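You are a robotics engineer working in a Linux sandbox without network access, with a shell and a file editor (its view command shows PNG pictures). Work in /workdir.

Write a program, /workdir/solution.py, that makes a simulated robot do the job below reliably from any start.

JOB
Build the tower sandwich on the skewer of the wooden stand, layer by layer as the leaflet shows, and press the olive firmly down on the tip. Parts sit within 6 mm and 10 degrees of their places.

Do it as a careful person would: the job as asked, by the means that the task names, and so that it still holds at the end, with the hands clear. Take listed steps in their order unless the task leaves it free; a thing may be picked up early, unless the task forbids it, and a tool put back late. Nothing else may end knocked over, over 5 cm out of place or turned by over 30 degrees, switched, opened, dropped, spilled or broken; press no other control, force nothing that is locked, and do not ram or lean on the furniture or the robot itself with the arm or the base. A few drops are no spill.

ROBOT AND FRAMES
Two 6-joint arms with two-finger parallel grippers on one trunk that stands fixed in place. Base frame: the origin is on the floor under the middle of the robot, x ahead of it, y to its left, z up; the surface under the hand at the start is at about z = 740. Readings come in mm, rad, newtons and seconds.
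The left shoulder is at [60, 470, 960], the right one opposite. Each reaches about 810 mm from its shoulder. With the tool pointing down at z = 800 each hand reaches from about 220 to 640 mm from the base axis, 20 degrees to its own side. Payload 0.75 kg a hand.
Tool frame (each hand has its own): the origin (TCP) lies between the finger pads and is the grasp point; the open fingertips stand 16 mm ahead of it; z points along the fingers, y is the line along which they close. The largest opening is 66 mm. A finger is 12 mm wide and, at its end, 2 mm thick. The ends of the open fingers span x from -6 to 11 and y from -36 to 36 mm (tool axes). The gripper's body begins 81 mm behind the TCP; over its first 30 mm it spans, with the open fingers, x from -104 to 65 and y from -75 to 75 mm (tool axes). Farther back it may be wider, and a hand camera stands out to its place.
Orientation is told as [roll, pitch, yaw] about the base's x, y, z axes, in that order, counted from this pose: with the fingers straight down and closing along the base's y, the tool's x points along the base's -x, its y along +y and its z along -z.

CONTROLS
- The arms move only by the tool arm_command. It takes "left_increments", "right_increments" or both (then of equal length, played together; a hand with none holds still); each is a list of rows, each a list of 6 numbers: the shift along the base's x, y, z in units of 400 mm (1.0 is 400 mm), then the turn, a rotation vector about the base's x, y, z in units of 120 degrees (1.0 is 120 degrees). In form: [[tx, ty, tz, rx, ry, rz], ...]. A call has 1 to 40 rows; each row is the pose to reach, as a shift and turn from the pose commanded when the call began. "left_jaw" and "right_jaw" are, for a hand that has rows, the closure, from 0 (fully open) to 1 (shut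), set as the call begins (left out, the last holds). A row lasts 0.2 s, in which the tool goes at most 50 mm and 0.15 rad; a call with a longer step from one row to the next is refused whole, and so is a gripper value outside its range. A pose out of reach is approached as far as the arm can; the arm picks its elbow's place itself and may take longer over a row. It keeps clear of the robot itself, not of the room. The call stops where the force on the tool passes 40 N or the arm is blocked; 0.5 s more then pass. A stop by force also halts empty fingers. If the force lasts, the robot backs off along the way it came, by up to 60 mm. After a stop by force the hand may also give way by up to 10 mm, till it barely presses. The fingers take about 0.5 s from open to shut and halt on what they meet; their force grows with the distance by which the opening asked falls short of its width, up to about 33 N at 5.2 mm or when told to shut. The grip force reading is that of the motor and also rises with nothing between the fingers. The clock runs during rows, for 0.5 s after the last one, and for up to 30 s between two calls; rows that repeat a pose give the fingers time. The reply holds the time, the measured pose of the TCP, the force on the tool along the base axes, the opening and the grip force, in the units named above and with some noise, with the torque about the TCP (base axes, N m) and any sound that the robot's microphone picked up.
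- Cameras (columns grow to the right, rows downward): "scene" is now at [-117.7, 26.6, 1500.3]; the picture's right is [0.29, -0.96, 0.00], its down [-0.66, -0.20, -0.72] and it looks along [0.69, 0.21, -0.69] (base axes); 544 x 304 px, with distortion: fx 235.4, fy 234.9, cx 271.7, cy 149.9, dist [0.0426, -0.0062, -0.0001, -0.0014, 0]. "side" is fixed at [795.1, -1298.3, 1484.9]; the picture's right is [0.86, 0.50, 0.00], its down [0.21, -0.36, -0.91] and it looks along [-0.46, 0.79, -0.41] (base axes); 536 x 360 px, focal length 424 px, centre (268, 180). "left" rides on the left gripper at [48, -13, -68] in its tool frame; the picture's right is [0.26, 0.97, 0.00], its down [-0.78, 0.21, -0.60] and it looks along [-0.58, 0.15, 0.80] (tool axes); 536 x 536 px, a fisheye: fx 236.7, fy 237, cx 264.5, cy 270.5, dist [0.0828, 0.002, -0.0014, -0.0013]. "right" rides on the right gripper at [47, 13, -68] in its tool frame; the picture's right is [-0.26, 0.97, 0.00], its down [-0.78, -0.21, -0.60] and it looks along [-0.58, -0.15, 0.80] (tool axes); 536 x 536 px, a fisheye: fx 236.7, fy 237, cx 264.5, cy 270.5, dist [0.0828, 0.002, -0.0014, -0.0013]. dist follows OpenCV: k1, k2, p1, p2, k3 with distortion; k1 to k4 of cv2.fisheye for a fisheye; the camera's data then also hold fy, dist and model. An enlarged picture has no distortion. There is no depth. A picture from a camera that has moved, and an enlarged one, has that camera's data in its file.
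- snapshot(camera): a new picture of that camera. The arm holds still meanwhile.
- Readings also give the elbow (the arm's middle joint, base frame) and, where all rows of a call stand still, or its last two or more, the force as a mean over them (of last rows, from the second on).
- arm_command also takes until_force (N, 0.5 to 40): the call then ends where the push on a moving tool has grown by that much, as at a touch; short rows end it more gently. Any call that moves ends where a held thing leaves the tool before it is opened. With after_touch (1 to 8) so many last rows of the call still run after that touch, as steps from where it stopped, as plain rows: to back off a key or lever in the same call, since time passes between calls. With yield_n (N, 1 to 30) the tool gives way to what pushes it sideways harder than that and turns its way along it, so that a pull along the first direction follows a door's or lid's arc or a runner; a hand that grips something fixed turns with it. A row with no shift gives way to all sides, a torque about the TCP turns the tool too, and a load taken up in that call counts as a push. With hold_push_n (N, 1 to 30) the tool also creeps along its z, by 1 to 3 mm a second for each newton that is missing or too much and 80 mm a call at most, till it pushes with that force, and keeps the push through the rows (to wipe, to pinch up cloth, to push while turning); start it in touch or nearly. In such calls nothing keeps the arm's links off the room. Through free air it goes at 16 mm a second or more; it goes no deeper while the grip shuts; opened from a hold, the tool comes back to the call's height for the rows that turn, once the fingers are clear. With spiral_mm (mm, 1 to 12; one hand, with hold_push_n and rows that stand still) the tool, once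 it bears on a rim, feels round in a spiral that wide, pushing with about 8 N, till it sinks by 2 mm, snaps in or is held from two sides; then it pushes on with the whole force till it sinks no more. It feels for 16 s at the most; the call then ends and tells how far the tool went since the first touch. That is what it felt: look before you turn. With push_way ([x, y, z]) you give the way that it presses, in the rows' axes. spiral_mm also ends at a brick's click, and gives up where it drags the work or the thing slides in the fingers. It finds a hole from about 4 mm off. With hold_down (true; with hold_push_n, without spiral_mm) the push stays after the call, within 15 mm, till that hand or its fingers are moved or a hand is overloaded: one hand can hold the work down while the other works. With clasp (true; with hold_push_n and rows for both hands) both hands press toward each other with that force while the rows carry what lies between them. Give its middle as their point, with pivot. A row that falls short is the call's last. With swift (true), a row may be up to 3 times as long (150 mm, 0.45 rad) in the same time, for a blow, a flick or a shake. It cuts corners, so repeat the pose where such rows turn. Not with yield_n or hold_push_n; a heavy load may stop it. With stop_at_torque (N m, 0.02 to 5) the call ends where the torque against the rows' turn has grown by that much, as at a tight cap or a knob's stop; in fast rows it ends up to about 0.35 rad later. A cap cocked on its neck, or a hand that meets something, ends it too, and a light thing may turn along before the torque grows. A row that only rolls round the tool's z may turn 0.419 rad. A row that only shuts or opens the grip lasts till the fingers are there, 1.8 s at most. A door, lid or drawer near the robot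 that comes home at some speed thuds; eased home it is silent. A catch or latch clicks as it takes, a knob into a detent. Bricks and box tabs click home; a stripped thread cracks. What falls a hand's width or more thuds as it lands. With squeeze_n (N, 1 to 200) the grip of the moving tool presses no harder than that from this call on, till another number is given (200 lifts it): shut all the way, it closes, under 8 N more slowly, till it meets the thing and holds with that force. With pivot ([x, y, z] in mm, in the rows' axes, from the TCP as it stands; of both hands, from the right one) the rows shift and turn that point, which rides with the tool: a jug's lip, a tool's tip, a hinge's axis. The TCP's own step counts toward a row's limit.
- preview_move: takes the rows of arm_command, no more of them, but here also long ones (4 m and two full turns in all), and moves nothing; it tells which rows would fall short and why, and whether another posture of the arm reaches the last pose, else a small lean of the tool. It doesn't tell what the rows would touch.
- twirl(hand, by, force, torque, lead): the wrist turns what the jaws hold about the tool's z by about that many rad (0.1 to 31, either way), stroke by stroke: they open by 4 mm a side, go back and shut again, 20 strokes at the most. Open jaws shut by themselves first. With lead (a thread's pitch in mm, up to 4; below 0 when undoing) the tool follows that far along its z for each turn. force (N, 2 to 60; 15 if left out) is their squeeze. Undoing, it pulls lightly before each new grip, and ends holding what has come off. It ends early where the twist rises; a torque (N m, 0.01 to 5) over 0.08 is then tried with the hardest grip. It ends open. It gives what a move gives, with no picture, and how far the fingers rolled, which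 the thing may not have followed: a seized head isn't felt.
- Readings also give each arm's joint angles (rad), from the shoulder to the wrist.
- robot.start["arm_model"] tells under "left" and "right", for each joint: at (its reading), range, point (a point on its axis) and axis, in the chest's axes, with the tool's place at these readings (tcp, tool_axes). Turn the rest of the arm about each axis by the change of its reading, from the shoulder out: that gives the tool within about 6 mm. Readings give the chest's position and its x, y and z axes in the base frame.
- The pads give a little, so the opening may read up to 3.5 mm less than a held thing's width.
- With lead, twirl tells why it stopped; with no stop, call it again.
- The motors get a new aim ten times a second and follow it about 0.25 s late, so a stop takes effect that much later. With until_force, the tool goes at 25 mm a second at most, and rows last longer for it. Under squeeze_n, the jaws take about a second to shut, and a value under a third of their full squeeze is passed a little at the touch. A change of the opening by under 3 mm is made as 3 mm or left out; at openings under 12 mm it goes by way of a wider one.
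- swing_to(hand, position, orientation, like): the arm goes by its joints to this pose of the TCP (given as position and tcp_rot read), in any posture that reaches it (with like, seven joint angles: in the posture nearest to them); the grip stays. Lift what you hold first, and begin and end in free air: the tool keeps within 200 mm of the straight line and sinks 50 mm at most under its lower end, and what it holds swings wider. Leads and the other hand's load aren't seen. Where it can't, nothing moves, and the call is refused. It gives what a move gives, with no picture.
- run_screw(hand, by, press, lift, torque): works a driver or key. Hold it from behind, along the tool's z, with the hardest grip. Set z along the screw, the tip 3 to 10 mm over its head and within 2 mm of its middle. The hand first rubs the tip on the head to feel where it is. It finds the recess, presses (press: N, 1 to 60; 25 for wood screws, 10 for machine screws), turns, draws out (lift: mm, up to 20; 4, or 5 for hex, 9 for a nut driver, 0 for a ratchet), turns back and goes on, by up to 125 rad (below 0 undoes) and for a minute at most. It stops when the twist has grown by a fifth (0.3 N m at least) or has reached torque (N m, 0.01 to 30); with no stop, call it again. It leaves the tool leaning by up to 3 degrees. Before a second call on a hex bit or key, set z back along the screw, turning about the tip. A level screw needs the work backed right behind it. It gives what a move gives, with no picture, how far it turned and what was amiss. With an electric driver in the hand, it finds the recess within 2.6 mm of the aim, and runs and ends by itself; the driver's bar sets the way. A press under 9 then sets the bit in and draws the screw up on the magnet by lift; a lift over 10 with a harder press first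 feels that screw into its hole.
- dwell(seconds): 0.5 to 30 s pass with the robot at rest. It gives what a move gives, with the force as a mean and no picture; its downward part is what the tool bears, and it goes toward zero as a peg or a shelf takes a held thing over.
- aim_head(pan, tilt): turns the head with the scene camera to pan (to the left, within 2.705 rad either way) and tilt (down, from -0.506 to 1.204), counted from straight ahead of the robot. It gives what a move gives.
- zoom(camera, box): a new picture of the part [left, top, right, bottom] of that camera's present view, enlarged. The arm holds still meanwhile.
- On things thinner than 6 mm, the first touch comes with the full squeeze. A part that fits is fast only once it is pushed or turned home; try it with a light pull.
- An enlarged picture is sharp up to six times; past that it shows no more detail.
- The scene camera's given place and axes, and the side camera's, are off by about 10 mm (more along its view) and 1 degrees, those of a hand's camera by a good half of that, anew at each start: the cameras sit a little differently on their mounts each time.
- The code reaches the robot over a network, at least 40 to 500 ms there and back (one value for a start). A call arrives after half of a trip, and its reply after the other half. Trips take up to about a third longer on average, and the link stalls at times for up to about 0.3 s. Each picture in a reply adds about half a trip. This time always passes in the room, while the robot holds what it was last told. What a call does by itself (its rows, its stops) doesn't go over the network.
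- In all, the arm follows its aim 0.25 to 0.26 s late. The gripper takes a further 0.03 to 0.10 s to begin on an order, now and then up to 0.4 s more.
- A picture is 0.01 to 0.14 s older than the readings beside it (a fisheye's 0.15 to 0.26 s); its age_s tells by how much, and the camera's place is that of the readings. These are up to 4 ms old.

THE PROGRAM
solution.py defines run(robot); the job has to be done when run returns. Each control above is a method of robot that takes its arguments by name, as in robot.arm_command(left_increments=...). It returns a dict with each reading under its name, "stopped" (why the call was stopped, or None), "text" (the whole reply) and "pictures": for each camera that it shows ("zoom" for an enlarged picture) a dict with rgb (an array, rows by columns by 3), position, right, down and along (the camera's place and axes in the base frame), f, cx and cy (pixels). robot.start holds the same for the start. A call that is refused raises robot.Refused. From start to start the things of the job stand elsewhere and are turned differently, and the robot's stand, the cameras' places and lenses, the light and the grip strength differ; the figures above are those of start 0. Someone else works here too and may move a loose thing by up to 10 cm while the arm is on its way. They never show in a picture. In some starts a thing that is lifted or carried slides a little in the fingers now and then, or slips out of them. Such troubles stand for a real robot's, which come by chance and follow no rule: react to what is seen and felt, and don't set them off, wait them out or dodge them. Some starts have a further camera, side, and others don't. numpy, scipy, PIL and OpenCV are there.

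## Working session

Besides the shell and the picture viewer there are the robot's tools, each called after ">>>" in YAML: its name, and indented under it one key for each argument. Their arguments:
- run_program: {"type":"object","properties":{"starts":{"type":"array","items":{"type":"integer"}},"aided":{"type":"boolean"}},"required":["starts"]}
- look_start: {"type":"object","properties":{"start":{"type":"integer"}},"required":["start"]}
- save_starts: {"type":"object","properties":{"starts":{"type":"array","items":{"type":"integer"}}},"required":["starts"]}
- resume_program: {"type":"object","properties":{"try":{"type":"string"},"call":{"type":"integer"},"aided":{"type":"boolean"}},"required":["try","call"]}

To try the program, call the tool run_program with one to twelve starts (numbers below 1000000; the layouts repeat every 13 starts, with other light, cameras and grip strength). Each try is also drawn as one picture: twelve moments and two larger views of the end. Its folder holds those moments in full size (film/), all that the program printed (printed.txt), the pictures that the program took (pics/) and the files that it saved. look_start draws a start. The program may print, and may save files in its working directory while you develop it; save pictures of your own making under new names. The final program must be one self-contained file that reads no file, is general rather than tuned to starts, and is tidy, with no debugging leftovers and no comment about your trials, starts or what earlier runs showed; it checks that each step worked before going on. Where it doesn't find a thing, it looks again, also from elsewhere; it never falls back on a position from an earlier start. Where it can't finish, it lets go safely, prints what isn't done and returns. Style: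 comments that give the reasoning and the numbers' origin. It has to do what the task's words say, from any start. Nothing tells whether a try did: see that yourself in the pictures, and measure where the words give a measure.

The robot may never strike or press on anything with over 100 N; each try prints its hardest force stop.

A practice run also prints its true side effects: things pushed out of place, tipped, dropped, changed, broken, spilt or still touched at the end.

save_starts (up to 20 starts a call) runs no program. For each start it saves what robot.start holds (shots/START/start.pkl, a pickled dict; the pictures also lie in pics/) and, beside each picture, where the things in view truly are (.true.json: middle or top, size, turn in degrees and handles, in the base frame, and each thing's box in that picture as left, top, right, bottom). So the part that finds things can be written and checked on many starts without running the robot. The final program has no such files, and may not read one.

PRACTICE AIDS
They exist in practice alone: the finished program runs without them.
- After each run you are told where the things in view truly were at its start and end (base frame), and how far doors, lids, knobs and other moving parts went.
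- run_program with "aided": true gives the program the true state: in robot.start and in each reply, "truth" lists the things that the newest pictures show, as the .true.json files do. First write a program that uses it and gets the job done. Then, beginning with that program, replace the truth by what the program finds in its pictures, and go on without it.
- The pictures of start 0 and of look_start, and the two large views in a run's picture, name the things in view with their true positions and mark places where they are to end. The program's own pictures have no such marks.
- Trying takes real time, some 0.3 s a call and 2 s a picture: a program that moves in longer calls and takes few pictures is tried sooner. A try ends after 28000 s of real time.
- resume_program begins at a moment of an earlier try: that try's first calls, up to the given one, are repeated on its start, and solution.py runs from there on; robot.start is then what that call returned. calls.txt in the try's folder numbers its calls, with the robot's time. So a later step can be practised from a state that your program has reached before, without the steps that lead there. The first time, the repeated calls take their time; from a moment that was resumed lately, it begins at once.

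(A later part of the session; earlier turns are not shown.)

```bash
cd /workdir && ls dev dev/parts runs && wc -l dev/parts/* && cat dev/parts/p0_head.py dev/parts/p1_geom.py
```

```text
dev:
build.sh
cam.py
col.py
e1.py
e2.py
e3.py
e4.py
fitm.py
klib.py
load.py
mont.py
mounts.py
out
parts
pnp.py
rec.py
t1.py
t2.py
t3.py
truth.py

dev/parts:
p0_head.py
p1_geom.py
p2_picture.py
p3_shapes.py
p4_arm.py
p5_calib.py
p6_table.py
p8_job.py

runs:
002_start0
003_start0
004_start0
005_start10
005_start5
006_start3
   44 dev/parts/p0_head.py
  130 dev/parts/p1_geom.py
  126 dev/parts/p2_picture.py
  206 dev/parts/p3_shapes.py
  255 dev/parts/p4_arm.py
  119 dev/parts/p5_calib.py
   58 dev/parts/p6_table.py
   90 dev/parts/p8_job.py
 1028 total
"""Build the tower sandwich on the skewer. Lengths are in mm, angles in rad."""

from collections import Counter, namedtuple
from functools import cache, cached_property

import cv2
import numpy as np
from scipy import ndimage
from scipy.optimize import least_squares, linear_sum_assignment
from scipy.spatial.transform import Rotation

TABLE_Z = 740.0  # given with the job
BOARD_Z = TABLE_Z + 12  # the cutting board is 12 mm thick
WORK_X, WORK_Y = (180, 880), (-540, 760)  # the part of the table that the hands can reach

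# Sizes and colours of the things, measured in the cameras' pictures. A thing is a square with
# rounded corners (round where corner = width / 2) whose upper and lower edges are rounded off
# by `bevel` = (across, along its hole). Colour is hue in degrees, saturation, and brightness
# relative to the board.
Kind = namedtuple("Kind", "name width height corner bevel colour")
LARGE_TOAST = Kind("large toast", 55, 12, 5, (1.5, 1.5), (33.5, 0.57, 0.83))
MEDIUM_TOAST = Kind("medium toast", 45, 12, 5, (1.5, 1.5), (33.5, 0.57, 0.83))
SMALL_TOAST = Kind("small toast", 34, 12, 4, (1.5, 1.5), (33.5, 0.57, 0.83))
PATTY = Kind("chicken patty", 54, 13, 27, (2, 2), (25, 0.64, 0.66))
CHEDDAR = Kind("cheddar", 44, 9, 2, (0.5, 0.5), (34.5, 0.76, 1.08))
TOMATO = Kind("tomato", 50, 9, 25, (1, 1), (8.5, 0.74, 0.96))
OMELETTE = Kind("omelette", 49, 11, 8, (2, 2), (49, 0.52, 1.06))
SAUSAGE = Kind("sausage", 42, 10, 21, (1, 1), (10, 0.37, 1.0))
CUCUMBER = Kind("cucumber", 37, 9, 18.5, (1, 1), (82, 0.25, 1.0))
FRANKFURTER = Kind("frankfurter", 24, 18, 12, (1, 1), (14.5, 0.61, 0.66))
CHERRY = Kind("cherry tomato", 27, 24, 13.5, (8, 12), (4, 0.8, 0.75))
OLIVE = Kind("olive", 19, 27, 9.5, (7, 13.5), (67, 0.59, 0.51))
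PLATE = Kind("stand", 150, 14, 75, (2, 2), (26.5, 0.53, 0.62))  # the stand's wooden disc
PLATE_TOP = BOARD_Z + 17
TIP_Z = BOARD_Z + 245

# The leaflet's layers, from the bottom up.
RECIPE = [LARGE_TOAST, PATTY, CHEDDAR, TOMATO, LARGE_TOAST, OMELETTE, SAUSAGE, TOMATO,
          MEDIUM_TOAST, CHEDDAR, SAUSAGE, CUCUMBER, MEDIUM_TOAST, CUCUMBER, SMALL_TOAST,
          FRANKFURTER, SMALL_TOAST, CHERRY, OLIVE]


class Trouble(Exception):
    """A step that did not work."""


# ---------------------------------------------------------------- geometry

UP = np.array([0.0, 0.0, 1.0])
TOOL_DOWN = np.diag([-1.0, 1.0, -1.0])  # the tool's axes at roll = pitch = yaw = 0


def turn(axis, angle):
    """Rotation matrix (or a stack of them) about coordinate axis 0, 1 or 2."""
    angle = np.asarray(angle, float)
    i, j = (axis + 1) % 3, (axis + 2) % 3
    matrix = np.zeros(angle.shape + (3, 3))
    matrix[..., axis, axis] = 1
    matrix[..., i, i] = matrix[..., j, j] = np.cos(angle)
    matrix[..., j, i] = np.sin(angle)
    matrix[..., i, j] = -np.sin(angle)
    return matrix


def from_rotvec(vector):
    return cv2.Rodrigues(np.array(vector, float))[0]


def to_rotvec(matrix):
    return Rotation.from_matrix(matrix).as_rotvec()


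def pose(rotation=np.eye(3), position=(0, 0, 0)):
    """4 x 4 pose (or a stack of them)."""
    result = np.zeros(np.shape(rotation)[:-2] + (4, 4))
    result[..., :3, :3], result[..., :3, 3], result[..., 3, 3] = rotation, position, 1
    return result


def shifted(frame, shift):
    return pose(frame[:3, :3], frame[:3, 3] + shift)


def nudged(frame, step):
    """The pose after a shift step[:3] and a turn step[3:] about its own origin."""
    return pose(from_rotvec(step[3:6]) @ frame[:3, :3], frame[:3, 3] + step[:3])


def gap(start, end):
    """The step for nudged() that leads from one pose to another."""
    return np.r_[end[:3, 3] - start[:3, 3], to_rotvec(end[:3, :3] @ start[:3, :3].T)]


def place(frame, points):
    """Points given in a frame (or a stack of frames), in the frame's parent."""
    return points @ np.swapaxes(frame[..., :3, :3], -1, -2) + frame[..., None, :3, 3]


def unit(vectors):
    return vectors / np.linalg.norm(vectors, axis=-1, keepdims=True)


def angle_between(a, b):
    return np.arccos(np.clip(np.sum(unit(a) * unit(b), axis=-1), -1, 1))


def leaning(yaw, lean):
    """Tool axes with the fingers leaning from straight down toward the heading yaw."""
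    return turn(2, yaw) @ turn(1, -lean) @ TOOL_DOWN


class Chain:
    """One arm's kinematics, with sizes and ranges taken from robot.start["arm_model"].

    Its own six angles: heading, upper arm's rise, elbow's bend, forearm's roll,
    wrist's bend, hand's roll. The last three axes meet, so the inverse is closed.
    """

    AXES = (2, 1, 1, 0, 1, 0)
    SENSE = np.array([1, -1, 1, 1, 1, 1])
    READINGS = [0, 1, 3, 4, 5, 6]  # the third of the seven readings is a fixed joint
    LINK_TO_TOOL = np.array([[0.0, 0, 1], [0, 1, 0], [-1, 0, 0]])

    def __init__(self, model, chest):
        points = np.array(model["point"])[[1, 3, 5]] + chest
        tcp = np.array(model["tcp"]) + chest
        self.shoulder = points[0]
        self.lengths = np.linalg.norm(np.diff(np.vstack([points, tcp]), axis=0), axis=1)
        at = np.array(model["at"])[self.READINGS]
        angles = self.inverse(pose(np.array(model["tool_axes"]).T, tcp))
        given_axes = np.array(model["axis"])[self.READINGS]
        self.sign = np.sign(np.sum(self.links(angles)[2] * given_axes, axis=1))
        self.zero = angles - self.sign * at
        ranges = np.array(model["range"])[self.READINGS]
        self.low, self.high = np.sort(self.zero + self.sign * ranges.T, axis=0)

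    def from_readings(self, readings):
        return self.zero + self.sign * np.array(readings)[self.READINGS]

    def links(self, angles):
        """Tool pose, a point on each joint's axis, and the axes; angles may be a stack."""
        rotation, point, points, axes = np.eye(3), self.shoulder, [], []
        reach = (0, self.lengths[0], self.lengths[1], 0, 0, self.lengths[2])
        for joint, axis in enumerate(self.AXES):
            rotation = rotation @ turn(axis, self.SENSE[joint] * angles[..., joint])
            axes.append(self.SENSE[joint] * rotation[..., axis])
            points.append(np.broadcast_to(point, axes[-1].shape))
            point = point + reach[joint] * rotation[..., 0]
        return pose(rotation @ self.LINK_TO_TOOL, point), np.stack(points, -2), np.stack(axes, -2)

    def forward(self, angles):
        return self.links(angles)[0]

    def inverse(self, tool):
        """Elbow-up angles with the wrist bent downward; NaN where out of reach."""
        upper, fore, hand = self.lengths
        wrist = tool[..., :3, 3] - hand * tool[..., :3, 2] - self.shoulder
        span = np.linalg.norm(wrist, axis=-1)
        cosine = (span ** 2 - upper ** 2 - fore ** 2) / (2 * upper * fore)
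        bend = np.arccos(np.where(np.abs(cosine) <= 1, cosine, np.nan))
        heading = np.arctan2(wrist[..., 1], wrist[..., 0])
        rise = (np.arcsin(wrist[..., 2] / span)
                + np.arctan2(fore * np.sin(bend), upper + fore * np.cos(bend)))
        forearm = turn(2, heading) @ turn(1, bend - rise)
        rest = np.swapaxes(forearm, -1, -2) @ tool[..., :3, :3] @ self.LINK_TO_TOOL.T
        return np.stack([heading, rise, bend, np.arctan2(rest[..., 1, 0], -rest[..., 2, 0]),
                         np.arccos(np.clip(rest[..., 0, 0], -1, 1)),
                         np.arctan2(rest[..., 0, 1], rest[..., 0, 2])], axis=-1)

    def levers(self, angles):
        """Lever (m) of the hand's weight about each joint, which makes it sag."""
        tool, points, axes = self.links(angles)
        middle = (tool[..., :3, 3] + points[..., 5, :]) / 2
        return np.sum(axes * np.cross(middle[..., None, :] - points, -UP), axis=-1) / 1000
```

```bash
cd /workdir && cat dev/parts/p2_picture.py dev/parts/p3_shapes.py
```

```text
# ---------------------------------------------------------------- pictures

def tint_of(rgb):
    """A camera's colour cast: board, table and walls are all grey or white."""
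    pixels = rgb.reshape(-1, 3).astype(float)
    pixels = pixels[(pixels.min(axis=1) > 80) & (pixels.max(axis=1) < 245)]
    tint = np.median(pixels / pixels.mean(axis=1, keepdims=True), axis=0)
    return tint.astype(np.float32)


class Picture:
    """A picture without colour cast, with its lens and the camera's pose."""

    def __init__(self, data, tint):
        rgb = data["rgb"].astype(np.float32)
        # Burnt-out white has lost the cast, so it must not be corrected.
        burnt = np.clip((rgb.max(axis=2, keepdims=True) - 245) / 10, 0, 1)
        burnt *= np.clip((rgb.min(axis=2, keepdims=True) - 200) / 20, 0, 1)
        self.rgb = rgb / tint * (1 - burnt) + burnt * rgb.mean(axis=2, keepdims=True)
        u, _, vt = np.linalg.svd(np.array([data["right"], data["down"], data["along"]]).T)
        self.given = pose(u @ vt, data["position"])  # as the robot believes it
        self.frame = self.given  # as calibrated
        self.focal = np.array([data["f"], data.get("fy", data["f"])])
        self.centre = np.array([data["cx"], data["cy"]])
        self.model = data.get("model")
        self.dist = np.array(data.get("dist", []), float)
        self.size = np.array(self.rgb.shape[1::-1])

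    def lens(self, local):
        """Pixels of points in the camera's own axes."""
        if self.model == "fisheye":
            radius = np.hypot(local[:, 0], local[:, 1]) + 1e-9
            theta = np.arctan2(radius, local[:, 2])
            bent = theta * np.polyval(np.r_[self.dist[::-1], 1], theta ** 2)
            flat = local[:, :2] * (bent / radius)[:, None]
        else:
            flat = local[:, :2] / np.maximum(local[:, 2:], 1e-3)
            if self.model == "radial":
                flat = cv2.projectPoints(np.c_[flat, np.ones(len(flat))], np.zeros(3),
                                         np.zeros(3), np.eye(3), self.dist)[0][:, 0]
        return flat * self.focal + self.centre

    def project(self, points):
        return self.lens((np.atleast_2d(points) - self.frame[:3, 3]) @ self.frame[:3, :3])

    def bearings(self, pixels):
        """Unit rays of pixels in the camera's own axes."""
        flat = (np.atleast_2d(pixels) - self.centre) / self.focal
        if self.model == "fisheye":
            theta = bent = np.linalg.norm(flat, axis=1) + 1e-9
            for _ in range(12):
                theta = bent / np.polyval(np.r_[self.dist[::-1], 1], theta ** 2)
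            return np.c_[flat * (np.sin(theta) / bent)[:, None], np.cos(theta)]
        if self.model == "radial":
            flat = cv2.undistortPoints(flat[:, None], np.eye(3), self.dist)[:, 0]
        return unit(np.c_[flat, np.ones(len(flat))])

    def rays(self, pixels):
        return self.bearings(pixels) @ self.frame[:3, :3].T

    def on_level(self, pixels, height):
        """Where the pixels' rays meet a level plane."""
        rays, eye = self.rays(pixels), self.frame[:3, 3]
        return eye + rays * ((height - eye[2]) / np.minimum(rays[:, 2:], -1e-6))

    def shows(self, pixels, margin=0):
        inside = np.all((pixels >= margin) & (pixels <= self.size - 1 - margin), axis=1)
        if self.model == "fisheye":  # its image circle ends about 285 px from the middle
            inside &= np.linalg.norm(pixels - self.centre, axis=1) < 280 - margin
        return inside

    def sample(self, pixels, image=None):
        """Interpolated values at an array of pixels whose last axis is (column, row)."""
        grid = np.asarray(pixels, np.float32)
        grid = grid if grid.ndim == 3 else grid[None]
        values = cv2.remap(self.rgb if image is None else image, grid[..., 0], grid[..., 1],
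                           cv2.INTER_LINEAR, borderMode=cv2.BORDER_REPLICATE)
        return values if np.ndim(pixels) == 3 else values[0]

    @cached_property
    def smooth(self):
        return cv2.GaussianBlur(self.rgb, (0, 0), 0.8)

    @cached_property
    def vivid(self):
        """Mask of food and wood. Board, steel, shadows and the robot have next to no colour.

        Blurred reflections in the steel reach a saturation of 0.2 and the palest warm food has
        0.3. Cucumber is paler still, but nothing else on the table is green.
        """
        red, green, blue = np.moveaxis(self.smooth, 2, 0)
        top = np.maximum(red, green) + 40  # damps the grain of dark parts
        mask = ((red - np.minimum(green, blue)) / top > 0.235)
        mask |= (green - (red + blue) / 2) / top > 0.07
        return ndimage.binary_opening(mask, np.ones((3, 3)))


def stitch(wide, tiles):
    """One sharp picture of the table, from the scene camera's place but looking straight down.

    At the table one pixel is one millimetre. The tiles' exposure is matched to the wide view.
    """
    eye = wide.given[:3, 3]
    size = (WORK_Y[1] - WORK_Y[0], WORK_X[1] - WORK_X[0])
    mosaic = Picture({"rgb": np.zeros((size[1], size[0], 3)), "position": eye,
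                      "right": [0, -1, 0], "down": [-1, 0, 0], "along": [0, 0, -1],
                      "f": eye[2] - BOARD_Z, "cx": WORK_Y[1] - eye[1], "cy": WORK_X[1] - eye[0]},
                     np.ones(3, np.float32))
    columns, rows = np.meshgrid(np.arange(size[0]), np.arange(size[1]))
    rays = mosaic.rays(np.c_[columns.ravel(), rows.ravel()])
    coarse = wide.lens(rays.reshape(*rows.shape, 3)[::10, ::10].reshape(-1, 3) @ wide.given[:3, :3])
    total, weights = np.zeros_like(mosaic.rgb), np.zeros(rows.shape, np.float32)
    for tile in tiles:
        pixels = tile.lens(rays @ tile.given[:3, :3]).reshape(*rows.shape, 2)
        weight = np.clip(np.minimum(pixels, tile.size - 1 - pixels).min(axis=2) - 1, 0, 40)
        warped = tile.sample(pixels)
        shared = weight[::10, ::10].ravel() > 0
        if shared.any():
            level = wide.sample(coarse[shared]).sum(axis=1) + 1
            gain = np.median(level / (warped[::10, ::10].reshape(-1, 3)[shared].sum(axis=1) + 1))
            total += warped * (gain * weight[..., None])
            weights += weight
    mosaic.rgb = (total / np.maximum(weights, 1e-3)[..., None]).astype(np.float32)
    return mosaic


# ---------------------------------------------------------------- finding things

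def is_square(kind):
    return kind.corner < kind.width / 2


@cache
def vertices(kind):
    """Points on a thing's convex surface, in its own frame; its hole runs along z."""
    steps = 5 if is_square(kind) else 12
    arc = np.concatenate([np.linspace(0, np.pi / 2, steps) + i * np.pi / 2 for i in range(4)])
    middles = np.repeat([[1, 1], [-1, 1], [-1, -1], [1, -1]], steps, axis=0)
    rings = []
    for slope in np.linspace(0, np.pi / 2, 3 if kind.bevel[1] < 4 else 8):
        inset = kind.bevel[0] * (1 - np.cos(slope))
        level = kind.height / 2 - kind.bevel[1] * (1 - np.sin(slope))
        ring = (middles * (kind.width / 2 - kind.corner)
                + np.c_[np.cos(arc), np.sin(arc)] * (kind.corner - inset))
        rings += [np.c_[ring, np.full(len(ring), side * level)] for side in (-1, 1)]
    return np.vstack(rings)


class Blob:
    """A connected patch of colour in a picture."""

    def __init__(self, picture, window, mask):
        self.picture, self.window, self.mask = picture, window, mask
        self.corner = np.array([window[1].start, window[0].start])
        self.area = mask.sum()
        self.middle = np.array(ndimage.center_of_mass(mask))[::-1] + self.corner
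        self.depth = ndimage.distance_transform_edt(np.pad(mask, 1))[1:-1, 1:-1]
        inner = picture.rgb[window][self.depth > 0.3 * self.depth.max()]
        self.hsv = cv2.cvtColor(np.median(inner, axis=0)[None, None], cv2.COLOR_RGB2HSV)[0, 0]

    def colour_cost(self, kind, white=None):
        """Squared distance from a kind's colour, in units of the cameras' spread."""
        hue, saturation, brightness = kind.colour
        cost = (((self.hsv[0] - hue + 180) % 360 - 180) / (3 + 0.1 * hue)) ** 2
        cost += ((self.hsv[1] - saturation) / 0.09) ** 2
        return cost + ((np.log(self.hsv[2] / white / brightness) / 0.2) ** 2 if white else 0)

    @cached_property
    def hole(self):
        """Pixel of the middle of the dark hole, or None."""
        value = self.picture.smooth[self.window].max(axis=2)
        inner = self.depth > 0.35 * self.depth.max()
        usual, darkest = np.median(value[inner]), value[inner].min()
        if darkest > 0.62 * usual:
            return None
        weight = np.clip((0.8 * usual - value) / (0.65 * (usual - darkest) - 0.2 * usual), 0, 1)
        parts = ndimage.label(inner & (weight > 0))[0]
        weight *= parts == parts.ravel()[np.argmin(np.where(inner, value, np.inf))]
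        return np.array(ndimage.center_of_mass(weight))[::-1] + self.corner

    @cached_property
    def rim(self):
        """Pixels of the outline, each moved to the steepest change of colour across it."""
        contours = cv2.findContours(np.pad(self.mask, 1).astype(np.uint8), cv2.RETR_EXTERNAL,
                                    cv2.CHAIN_APPROX_NONE)[0]
        line = max(contours, key=len)[:, 0] - 1.0 + self.corner
        line = ndimage.gaussian_filter1d(line, 1.5, axis=0, mode="wrap")
        along = np.roll(line, -2, axis=0) - np.roll(line, 2, axis=0)
        pick = slice(None, None, len(line) // 150 + 1)
        line, normal = line[pick], unit(along[pick, ::-1] * [-1, 1] + 1e-9)
        reach = np.arange(-3.5, 3.6, 0.5)
        profile = self.picture.sample(line[:, None] + normal[:, None] * reach[:, None],
                                      self.picture.smooth)
        slope = np.linalg.norm(profile[:, 2:] - profile[:, :-2], axis=2)
        weight = np.maximum(slope - 0.7 * slope.max(axis=1, keepdims=True), 0) + 1e-9
        line = line + normal * (weight @ reach[1:-1] / weight.sum(axis=1))[:, None]
        sharp = slope.max(axis=1) > 6  # the rim of a reflection is no edge
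        return line[sharp & self.picture.shows(line, 5)]


def find_blobs(picture, mask=None, least=60):
    labels = ndimage.label(ndimage.binary_fill_holes(picture.vivid if mask is None else mask))[0]
    patches = [(window, labels[window] == number + 1)
               for number, window in enumerate(ndimage.find_objects(labels))]
    return [Blob(picture, window, patch) for window, patch in patches if patch.sum() >= least]


def outside_hull(points, corners):
    """Signed distance of 2-D points from the convex hull of some corners."""
    hull = corners[cv2.convexHull(corners.astype(np.float32), returnPoints=False)[:, 0]]
    edges = np.roll(hull, -1, axis=0) - hull
    lengths = np.linalg.norm(edges, axis=1)
    real = lengths > 1e-3
    normals = edges[real, ::-1] * [1, -1] / lengths[real, None]
    return (points @ normals.T - np.sum(normals * hull[real], axis=1)).max(axis=1)


class Outline:
    """Rim pixels of one picture, as rays against which a thing's silhouette is measured."""

    def __init__(self, picture, pixels, near):
        self.eye = picture.frame[:3, 3]
        self.range = np.linalg.norm(near - self.eye)
        ahead = (near - self.eye) / self.range
        across = unit(np.cross(ahead, np.eye(3)[np.argmin(np.abs(ahead))]))
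        self.axes = np.array([across, np.cross(ahead, across), ahead]).T
        self.points = self.flatten(picture.rays(pixels))
        # An edge is good to half a pixel, and no thing is shaped truer than to 0.3 mm.
        self.noise = np.hypot(0.5 * self.range / picture.focal[0], 0.3)

    def flatten(self, directions):
        local = directions @ self.axes
        return local[:, :2] * (self.range / np.maximum(local[:, 2:], 1e-3))

    def misses(self, kind, frame):
        """How far each rim point lies outside the silhouette, in units of its noise."""
        corners = self.flatten(place(frame, vertices(kind)) - self.eye)
        return outside_hull(self.points, corners) / self.noise

    def coverage(self, kind, frame):
        """Share of the silhouette's 16 sectors in which rim points lie on it."""
        offsets = self.points - self.flatten(frame[None, :3, 3] - self.eye)
        offsets = offsets[np.abs(self.misses(kind, frame)) < 2.5]
        return len(set(np.floor(np.arctan2(*offsets.T) * 8 / np.pi))) / 16


def fit_pose(kind, frame, outlines, spread, prior=None):
    """The pose whose silhouettes fit best, and the misfit (0: perfect, over 1: poor).

    `spread` is how far each of the six parts of the pose may be from `prior`.
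    """
    prior = frame if prior is None else prior
    spread = np.array(spread, float)
    # Neighbouring rim points err alike, so an outline counts as 30 measurements.
    weights = np.concatenate([np.full(len(o.points), np.sqrt(30 / len(o.points)))
                              for o in outlines])

    def misses(step):
        return np.concatenate([o.misses(kind, nudged(prior, step)) for o in outlines])

    step, probe = gap(prior, frame), np.array([0.05] * 3 + [0.002] * 3)
    for scale in (12, 8, 5, 3, 2, 2, 1.5, 1.5, 1.5, 1.5):  # outliers count less and less
        miss = misses(step)
        slopes = np.array([misses(step + change) - miss for change in np.diag(probe)]).T / probe
        trust = weights ** 2 / (1 + (miss / scale) ** 2) ** (1 if scale > 2 else 2)
        stiffness = slopes.T @ (slopes * trust[:, None]) + np.diag(spread ** -2)
        damping = np.diag([0.02] * 3 + [20] * 3)
        step = step - np.linalg.solve(stiffness + damping,
                                      slopes.T @ (trust * miss) + step / spread ** 2)
    misfit = np.average(np.log1p(misses(step) ** 2), weights=weights ** 2)
    return nudged(prior, step), misfit


class Piece:
    """A thing of a known kind and its pose; z of the pose runs along the hole."""

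    def __init__(self, kind, frame, blob=None):
        self.kind, self.frame, self.blob = kind, frame, blob

    @property
    def middle(self):
        return self.frame[:3, 3]

    @property
    def axis(self):
        return self.frame[:3, 2]

    @property
    def tilt(self):
        return np.arccos(min(abs(self.axis[2]), 1))

    @property
    def surface(self):
        return place(self.frame, vertices(self.kind))

    def __str__(self):
        return "%s at (%.0f, %.0f, %.0f)" % (self.kind.name, *self.middle)


def explain(blob, kind):
    """The likeliest pose of a thing of this kind that would make the blob, and its cost."""
    picture = blob.picture
    middle = picture.on_level(blob.middle, BOARD_Z + kind.height / 2 - 2)[0]
    outline = Outline(picture, blob.rim, middle)
    yaws = np.arange(6) * np.pi / 12 if is_square(kind) else [0]
    groups = [(0, [pose(turn(2, yaw), middle) for yaw in yaws])]
    if kind.height > 0.6 * kind.width:  # stout things also rest on their sides
        groups.append((1.5, [pose(turn(2, yaw) @ turn(1, np.pi / 2), middle)
                             for yaw in np.arange(8) * np.pi / 8]))
    found = []
    for handicap, starts in groups:
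        start = min(starts, key=lambda frame: np.abs(outline.misses(kind, frame)).mean())
        frame, misfit = fit_pose(kind, start, [outline], [30, 30, 2, 0.2, 0.2, 1])
        strain = np.sum((gap(start, frame)[2:5] / [6, 0.3, 0.3]) ** 2)
        found.append((12 * misfit + strain + handicap, Piece(kind, frame, blob)))
    return min(found, key=lambda entry: entry[0])


def identify(blobs, wanted, white):
    """Share the wanted kinds out among the blobs by colour, size and shape."""
    worst = 45
    costs, pieces = np.full((len(blobs), len(wanted)), worst, float), {}
    for row, blob in enumerate(blobs):
        for kind in dict.fromkeys(wanted):
            cost = blob.colour_cost(kind, white)
            if cost < 25 and len(blob.rim) > 15:
                shape_cost, pieces[row, kind] = explain(blob, kind)
                costs[row, [other == kind for other in wanted]] = min(cost + shape_cost, worst)
    return [pieces[row, wanted[column]] for row, column in zip(*linear_sum_assignment(costs))
            if costs[row, column] < worst]
```

```bash
cd /workdir && cat dev/parts/p4_arm.py
```

```text
# ---------------------------------------------------------------- moving

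# An obstacle: an upright prism from the floor to `top`, with rounded corners.
Box = namedtuple("Box", "x y yaw half_x half_y corner top")


def post(x, y, radius, top):
    return Box(x, y, 0, radius, radius, radius, top)


def box_around(piece):
    kind, top = piece.kind, piece.surface[:, 2].max()
    if piece.tilt > 0.15:
        reach = np.linalg.norm((piece.surface - piece.middle)[:, :2], axis=1).max()
        return post(*piece.middle[:2], reach, top)
    yaw = np.arctan2(piece.frame[1, 0], piece.frame[0, 0])
    return Box(*piece.middle[:2], yaw, kind.width / 2, kind.width / 2, kind.corner, top)


def sideways(boxes, points):
    """Level distance of each point from each box (last axis); negative inside."""
    x, y, yaw, half_x, half_y, corner, _ = np.array(boxes).T
    dx, dy = points[..., 0, None] - x, points[..., 1, None] - y
    a = np.abs(dx * np.cos(yaw) + dy * np.sin(yaw)) - half_x + corner
    b = np.abs(dy * np.cos(yaw) - dx * np.sin(yaw)) - half_y + corner
    return np.hypot(np.maximum(a, 0), np.maximum(b, 0)) + np.minimum(np.maximum(a, b), 0) - corner


def clearance(boxes, centres, radii):
    """Least gap between a set of balls (or each of a stack of sets) and the boxes or table."""
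    side, above = sideways(boxes, centres), centres[..., 2, None] - np.array(boxes)[:, 6]
    apart = np.where((side > 0) & (above > 0), np.hypot(side, above), np.maximum(side, above))
    return (np.minimum(apart.min(axis=-1), centres[..., 2] - TABLE_Z) - radii).min(axis=-1)


@cache
def hand_balls(sign, opening):
    """Balls (x, y, z, radius in the tool frame) that fill the hand; sign is +1 for the left."""
    balls = []
    for side in (-1, 1):
        for x, y, z, radius in FINGER:
            balls.append((x, side * (opening / 2 + y), z, radius))
    balls += [(x, sign * y, z, radius) for x, y, z, radius in PALM]
    return np.array(balls, float)


FINGER = [(-3, 1.5, 14, 2), (3, 1.5, 14, 2), (-4, 3, 6, 3), (5, 3, 6, 3), (0, 6, -8, 9),
          (0, 10, -28, 14), (0, 15, -55, 20)]
PALM = ([(0, y, -95, 22) for y in range(-60, 61, 20)] + [(48, -13, -68, 20), (0, 0, -130, 35),
        (-45, 0, -110, 22), (-80, 10, -112, 30), (-80, -10, -112, 30), (0, 0, -175, 35)])


class Link:
    """The robot, and its latest readings."""

    def __init__(self, robot):
        self.robot, self.readings = robot, robot.start
        self.tints = {name: tint_of(data["rgb"]) for name, data in robot.start["pictures"].items()}

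    def command(self, name, **arguments):
        try:
            self.readings = getattr(self.robot, name)(**arguments)
        except self.robot.Refused as refusal:
            raise Trouble(f"the robot refused {name}: {refusal}") from refusal
        return self.readings["stopped"]

    def picture(self, camera, box=None):
        if box is None:
            data = self.robot.snapshot(camera=camera)["pictures"][camera]
        else:
            data = self.robot.zoom(camera=camera, box=[int(v) for v in box])["pictures"]["zoom"]
        return Picture(data, self.tints[camera])


class Arm:
    """One arm. Poses handed in and out are true ones, as far as the calibration knows."""

    # The unknown errors and their likely sizes: six joints' zeros, sag of the four loaded
    # joints (rad per m of lever), height of the arm's foot, the camera's place and aim.
    SPREAD = np.array([0.02, 0.02, 0.02, 0.05, 0.05, 0.05, 0.015, 0.015, 0.05, 0.05, 1.5,
                       5, 5, 5, 0.012, 0.012, 0.012])
    STRIDE = np.array([36, 0.12])  # per row; the robot allows 50 mm and 0.15 rad

    def __init__(self, link, side):
        self.link, self.side, self.sign = link, side, 1 if side == "left" else -1
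        start = link.robot.start
        self.chain = Chain(start["arm_model"][side], np.array(start["chest position"]))
        self.errors = np.zeros(len(self.SPREAD))
        self.aim = self.read  # the pose last commanded
        self.lens = Picture(start["pictures"][side], link.tints[side])
        self.mount = np.linalg.inv(self.read) @ self.lens.given
        self.load = np.zeros((0, 4))  # balls that stand for what the hand holds

    def reading(self, name):
        return self.link.readings[f"{self.side}_{name}"]

    @property
    def read(self):
        rotation = Rotation.from_euler("xyz", self.reading("tcp_rot")).as_matrix()
        return pose(rotation @ TOOL_DOWN, self.reading("position"))

    @property
    def angles(self):
        return self.chain.from_readings(self.reading("joint angles"))

    @property
    def tool(self):
        return self.correction(self.angles, self.errors) @ self.read

    def joint_errors(self, angles, errors):
        return errors[:6] + np.r_[0, errors[6:10], 0] * self.chain.levers(angles)

    def correction(self, angles, errors):
        """Takes a pose that is read at these angles to the true one."""
        true = self.chain.forward(angles + self.joint_errors(angles, errors))
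        true[..., 2, 3] += errors[10]
        return true @ np.linalg.inv(self.chain.forward(angles))

    @staticmethod
    def mount_error(errors):
        return pose(from_rotvec(errors[14:17]), errors[11:14])

    @property
    def camera(self):
        """The hand camera's true pose in the tool frame."""
        return self.mount @ self.mount_error(self.errors)

    def angles_for(self, tool):
        """The angles to be read when the tool is truly at this pose (or stack of poses)."""
        true = self.chain.inverse(pose(np.eye(3), -self.errors[10] * UP) @ tool)
        return true - self.joint_errors(true, self.errors)

    def slack(self, angles):
        """How far the posture is from the joints' stops, a straight elbow and a straight wrist."""
        low = np.maximum(self.chain.low + 0.03, [-1.9, 0, 0.15, -2.8, 0.2, -2.9])
        high = np.minimum(self.chain.high - 0.05, [1.9, 2.3, 2.8, 2.8, 2.1, 2.9])
        return np.nan_to_num(np.minimum(angles - low, high - angles), nan=-1).min(axis=-1)

    def clearance(self, boxes, angles, opening=None):
        """Least gap of hand, load and forearm from the boxes at these angles (or stack)."""
        opening = round(self.reading("width") if opening is None else opening)
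        balls = np.vstack([hand_balls(self.sign, opening), self.load])
        tool, joints, _ = self.chain.links(angles + self.joint_errors(angles, self.errors))
        share = np.linspace(0, 1, 9)[:, None]
        forearm = joints[..., 2, None, :] * (1 - share) + joints[..., 4, None, :] * share
        centres = np.concatenate([place(tool, balls[:, :3]), forearm], axis=-2)
        return clearance(boxes, centres, np.r_[balls[:, 3], [45] * len(share)])

    def play(self, aims, rest=3, jaw=None, **options):
        """Send poses as rows, then `rest` rows for the soft joints to settle."""
        aims = list(aims) + [aims[-1]] * rest
        if jaw is not None:
            options[f"{self.side}_jaw"] = jaw
        while aims:
            steps = [gap(self.aim, aim) for aim in aims[:40]]
            # A row's turn is told from the call's start, and must stay below half a circle.
            count = next((i for i, s in enumerate(steps) if np.linalg.norm(s[3:]) > 2.9), 40)
            rows = np.array(steps[:count]) / ([400] * 3 + [np.radians(120)] * 3)
            stopped = self.link.command("arm_command", **options,
                                        **{f"{self.side}_increments": rows.tolist()})
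            if stopped:
                self.aim = self.read
                return stopped
            self.aim, aims = aims[len(rows) - 1], aims[len(rows):]
        return None

    def line(self, start, end, stride):
        step = gap(start, end)
        size = max(np.linalg.norm(step[:3]) / stride, np.linalg.norm(step[3:]) / self.STRIDE[1])
        return [nudged(start, step * share) for share in np.linspace(0, 1, int(size) + 2)[1:]]

    def glide(self, target, stride=20, **options):
        """Go straight to a near pose. Friction leaves the tool off its aim by about as much
        after the move as before it, so the step is reckoned from where the tool has got to."""
        angles = self.angles_for(target)
        if self.slack(angles) < -0.12:
            raise Trouble(f"the {self.side} arm can't reach that far")
        end = nudged(self.aim, gap(self.read, self.chain.forward(angles)))
        return self.play(self.line(self.aim, end, stride), **options)

    def sweep(self, start, end, fineness=1):
        """Angles along an even move of all joints, a row's stride apart."""
        shares = np.linspace(0, 1, 9)[:, None]
        tools = self.chain.forward(start + (end - start) * shares)
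        shift = np.linalg.norm(np.diff(tools[:, :3, 3], axis=0), axis=1).max()
        twist = np.linalg.norm(np.diff(tools[:, :3, :3], axis=0), axis=(1, 2)).max() / np.sqrt(2)
        rows = max(8 * shift / self.STRIDE[0], 8 * twist / self.STRIDE[1],
                   np.abs(end - start).max() / 0.15)
        return start + (end - start) * np.linspace(0, 1, int(rows * fineness) + 2)[1:, None]

    def route(self, goal, boxes, margin):
        """Corner postures of a short way to the goal that keeps a margin from the boxes."""
        start = self.angles
        ends = self.clearance(boxes, np.array([start, goal]))

        def free(a, b):
            angles = self.sweep(a, b, 2)
            tips = self.chain.forward(angles)[:, :3, 3]
            # The ends may be closer to things than the margin, which builds up from there.
            needed = np.min([np.linalg.norm(tips - self.chain.forward(end)[:3, 3], axis=1) * 0.25
                             + room - 1 for end, room in zip((start, goal), ends)], axis=0)
            return np.all(self.clearance(boxes, angles) >= np.minimum(needed, margin))

        def detours(angles):
            tool = self.chain.forward(angles)
            inward = np.r_[unit((self.chain.shoulder - tool[:3, 3])[:2]), 0]
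            found = self.chain.inverse(np.array([
                shifted(tool, up * UP + back * inward) for up in (0, 40, 90, 160, 240, 340)
                for back in (0, 60, 140, 240)]))
            return [angles] + list(found[1:][self.slack(found[1:]) > 0])

        firsts = [via for via in detours(start) if via is start or free(start, via)]
        lasts = [via for via in detours(goal) if via is goal or free(via, goal)]
        weights = np.array([3, 3, 2, 0.5, 1, 0.3])  # roughly, how far each joint moves the hand
        ways = sorted(([start, a, b, goal] for a in firsts for b in lasts), key=lambda way:
                      np.linalg.norm(np.diff(way, axis=0) * weights, axis=1).sum())
        for way in ways:
            if free(way[1], way[2]):
                return way
        raise Trouble(f"the {self.side} arm finds no free way")

    def travel(self, target, boxes, margin=20, **options):
        """Go to a far pose, round the boxes."""
        goal = self.angles_for(target)
        if self.slack(goal) < -0.02:
            raise Trouble(f"the {self.side} arm can't reach that pose")
        way = self.route(goal, boxes, margin)
        aims = self.line(self.aim, self.chain.forward(way[0]), self.STRIDE[0])
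        for a, b in zip(way, way[1:]):
            if a is not b:  # a repeated pose keeps the trailing arm from cutting the corner
                aims += aims[-1:] + list(self.chain.forward(self.sweep(a, b)))
        stopped = self.play(aims, **options)
        if stopped:
            raise Trouble(f"the {self.side} arm stopped on its way: {stopped}")

    def look(self, point=None, radius=0):
        """A picture from the hand; enlarged round a ball if one is given."""
        box = None
        if point is not None:
            self.lens.frame = self.tool @ self.camera
            middle = self.lens.project(point)[0]
            half = 250 * np.arctan2(radius, np.linalg.norm(point - self.lens.frame[:3, 3]))
            half = np.clip(half, 45, 200)  # a box of 90 px is the sharp limit of six times
            middle = np.clip(middle, half, self.lens.size - half)
            box = np.r_[middle - half, middle + half]
        picture = self.link.picture(self.side, box)
        picture.angles = self.angles
        self.relocate(picture)
        return picture

    def relocate(self, picture):
        picture.frame = (self.correction(picture.angles, self.errors) @ picture.given
                         @ self.mount_error(self.errors))
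```

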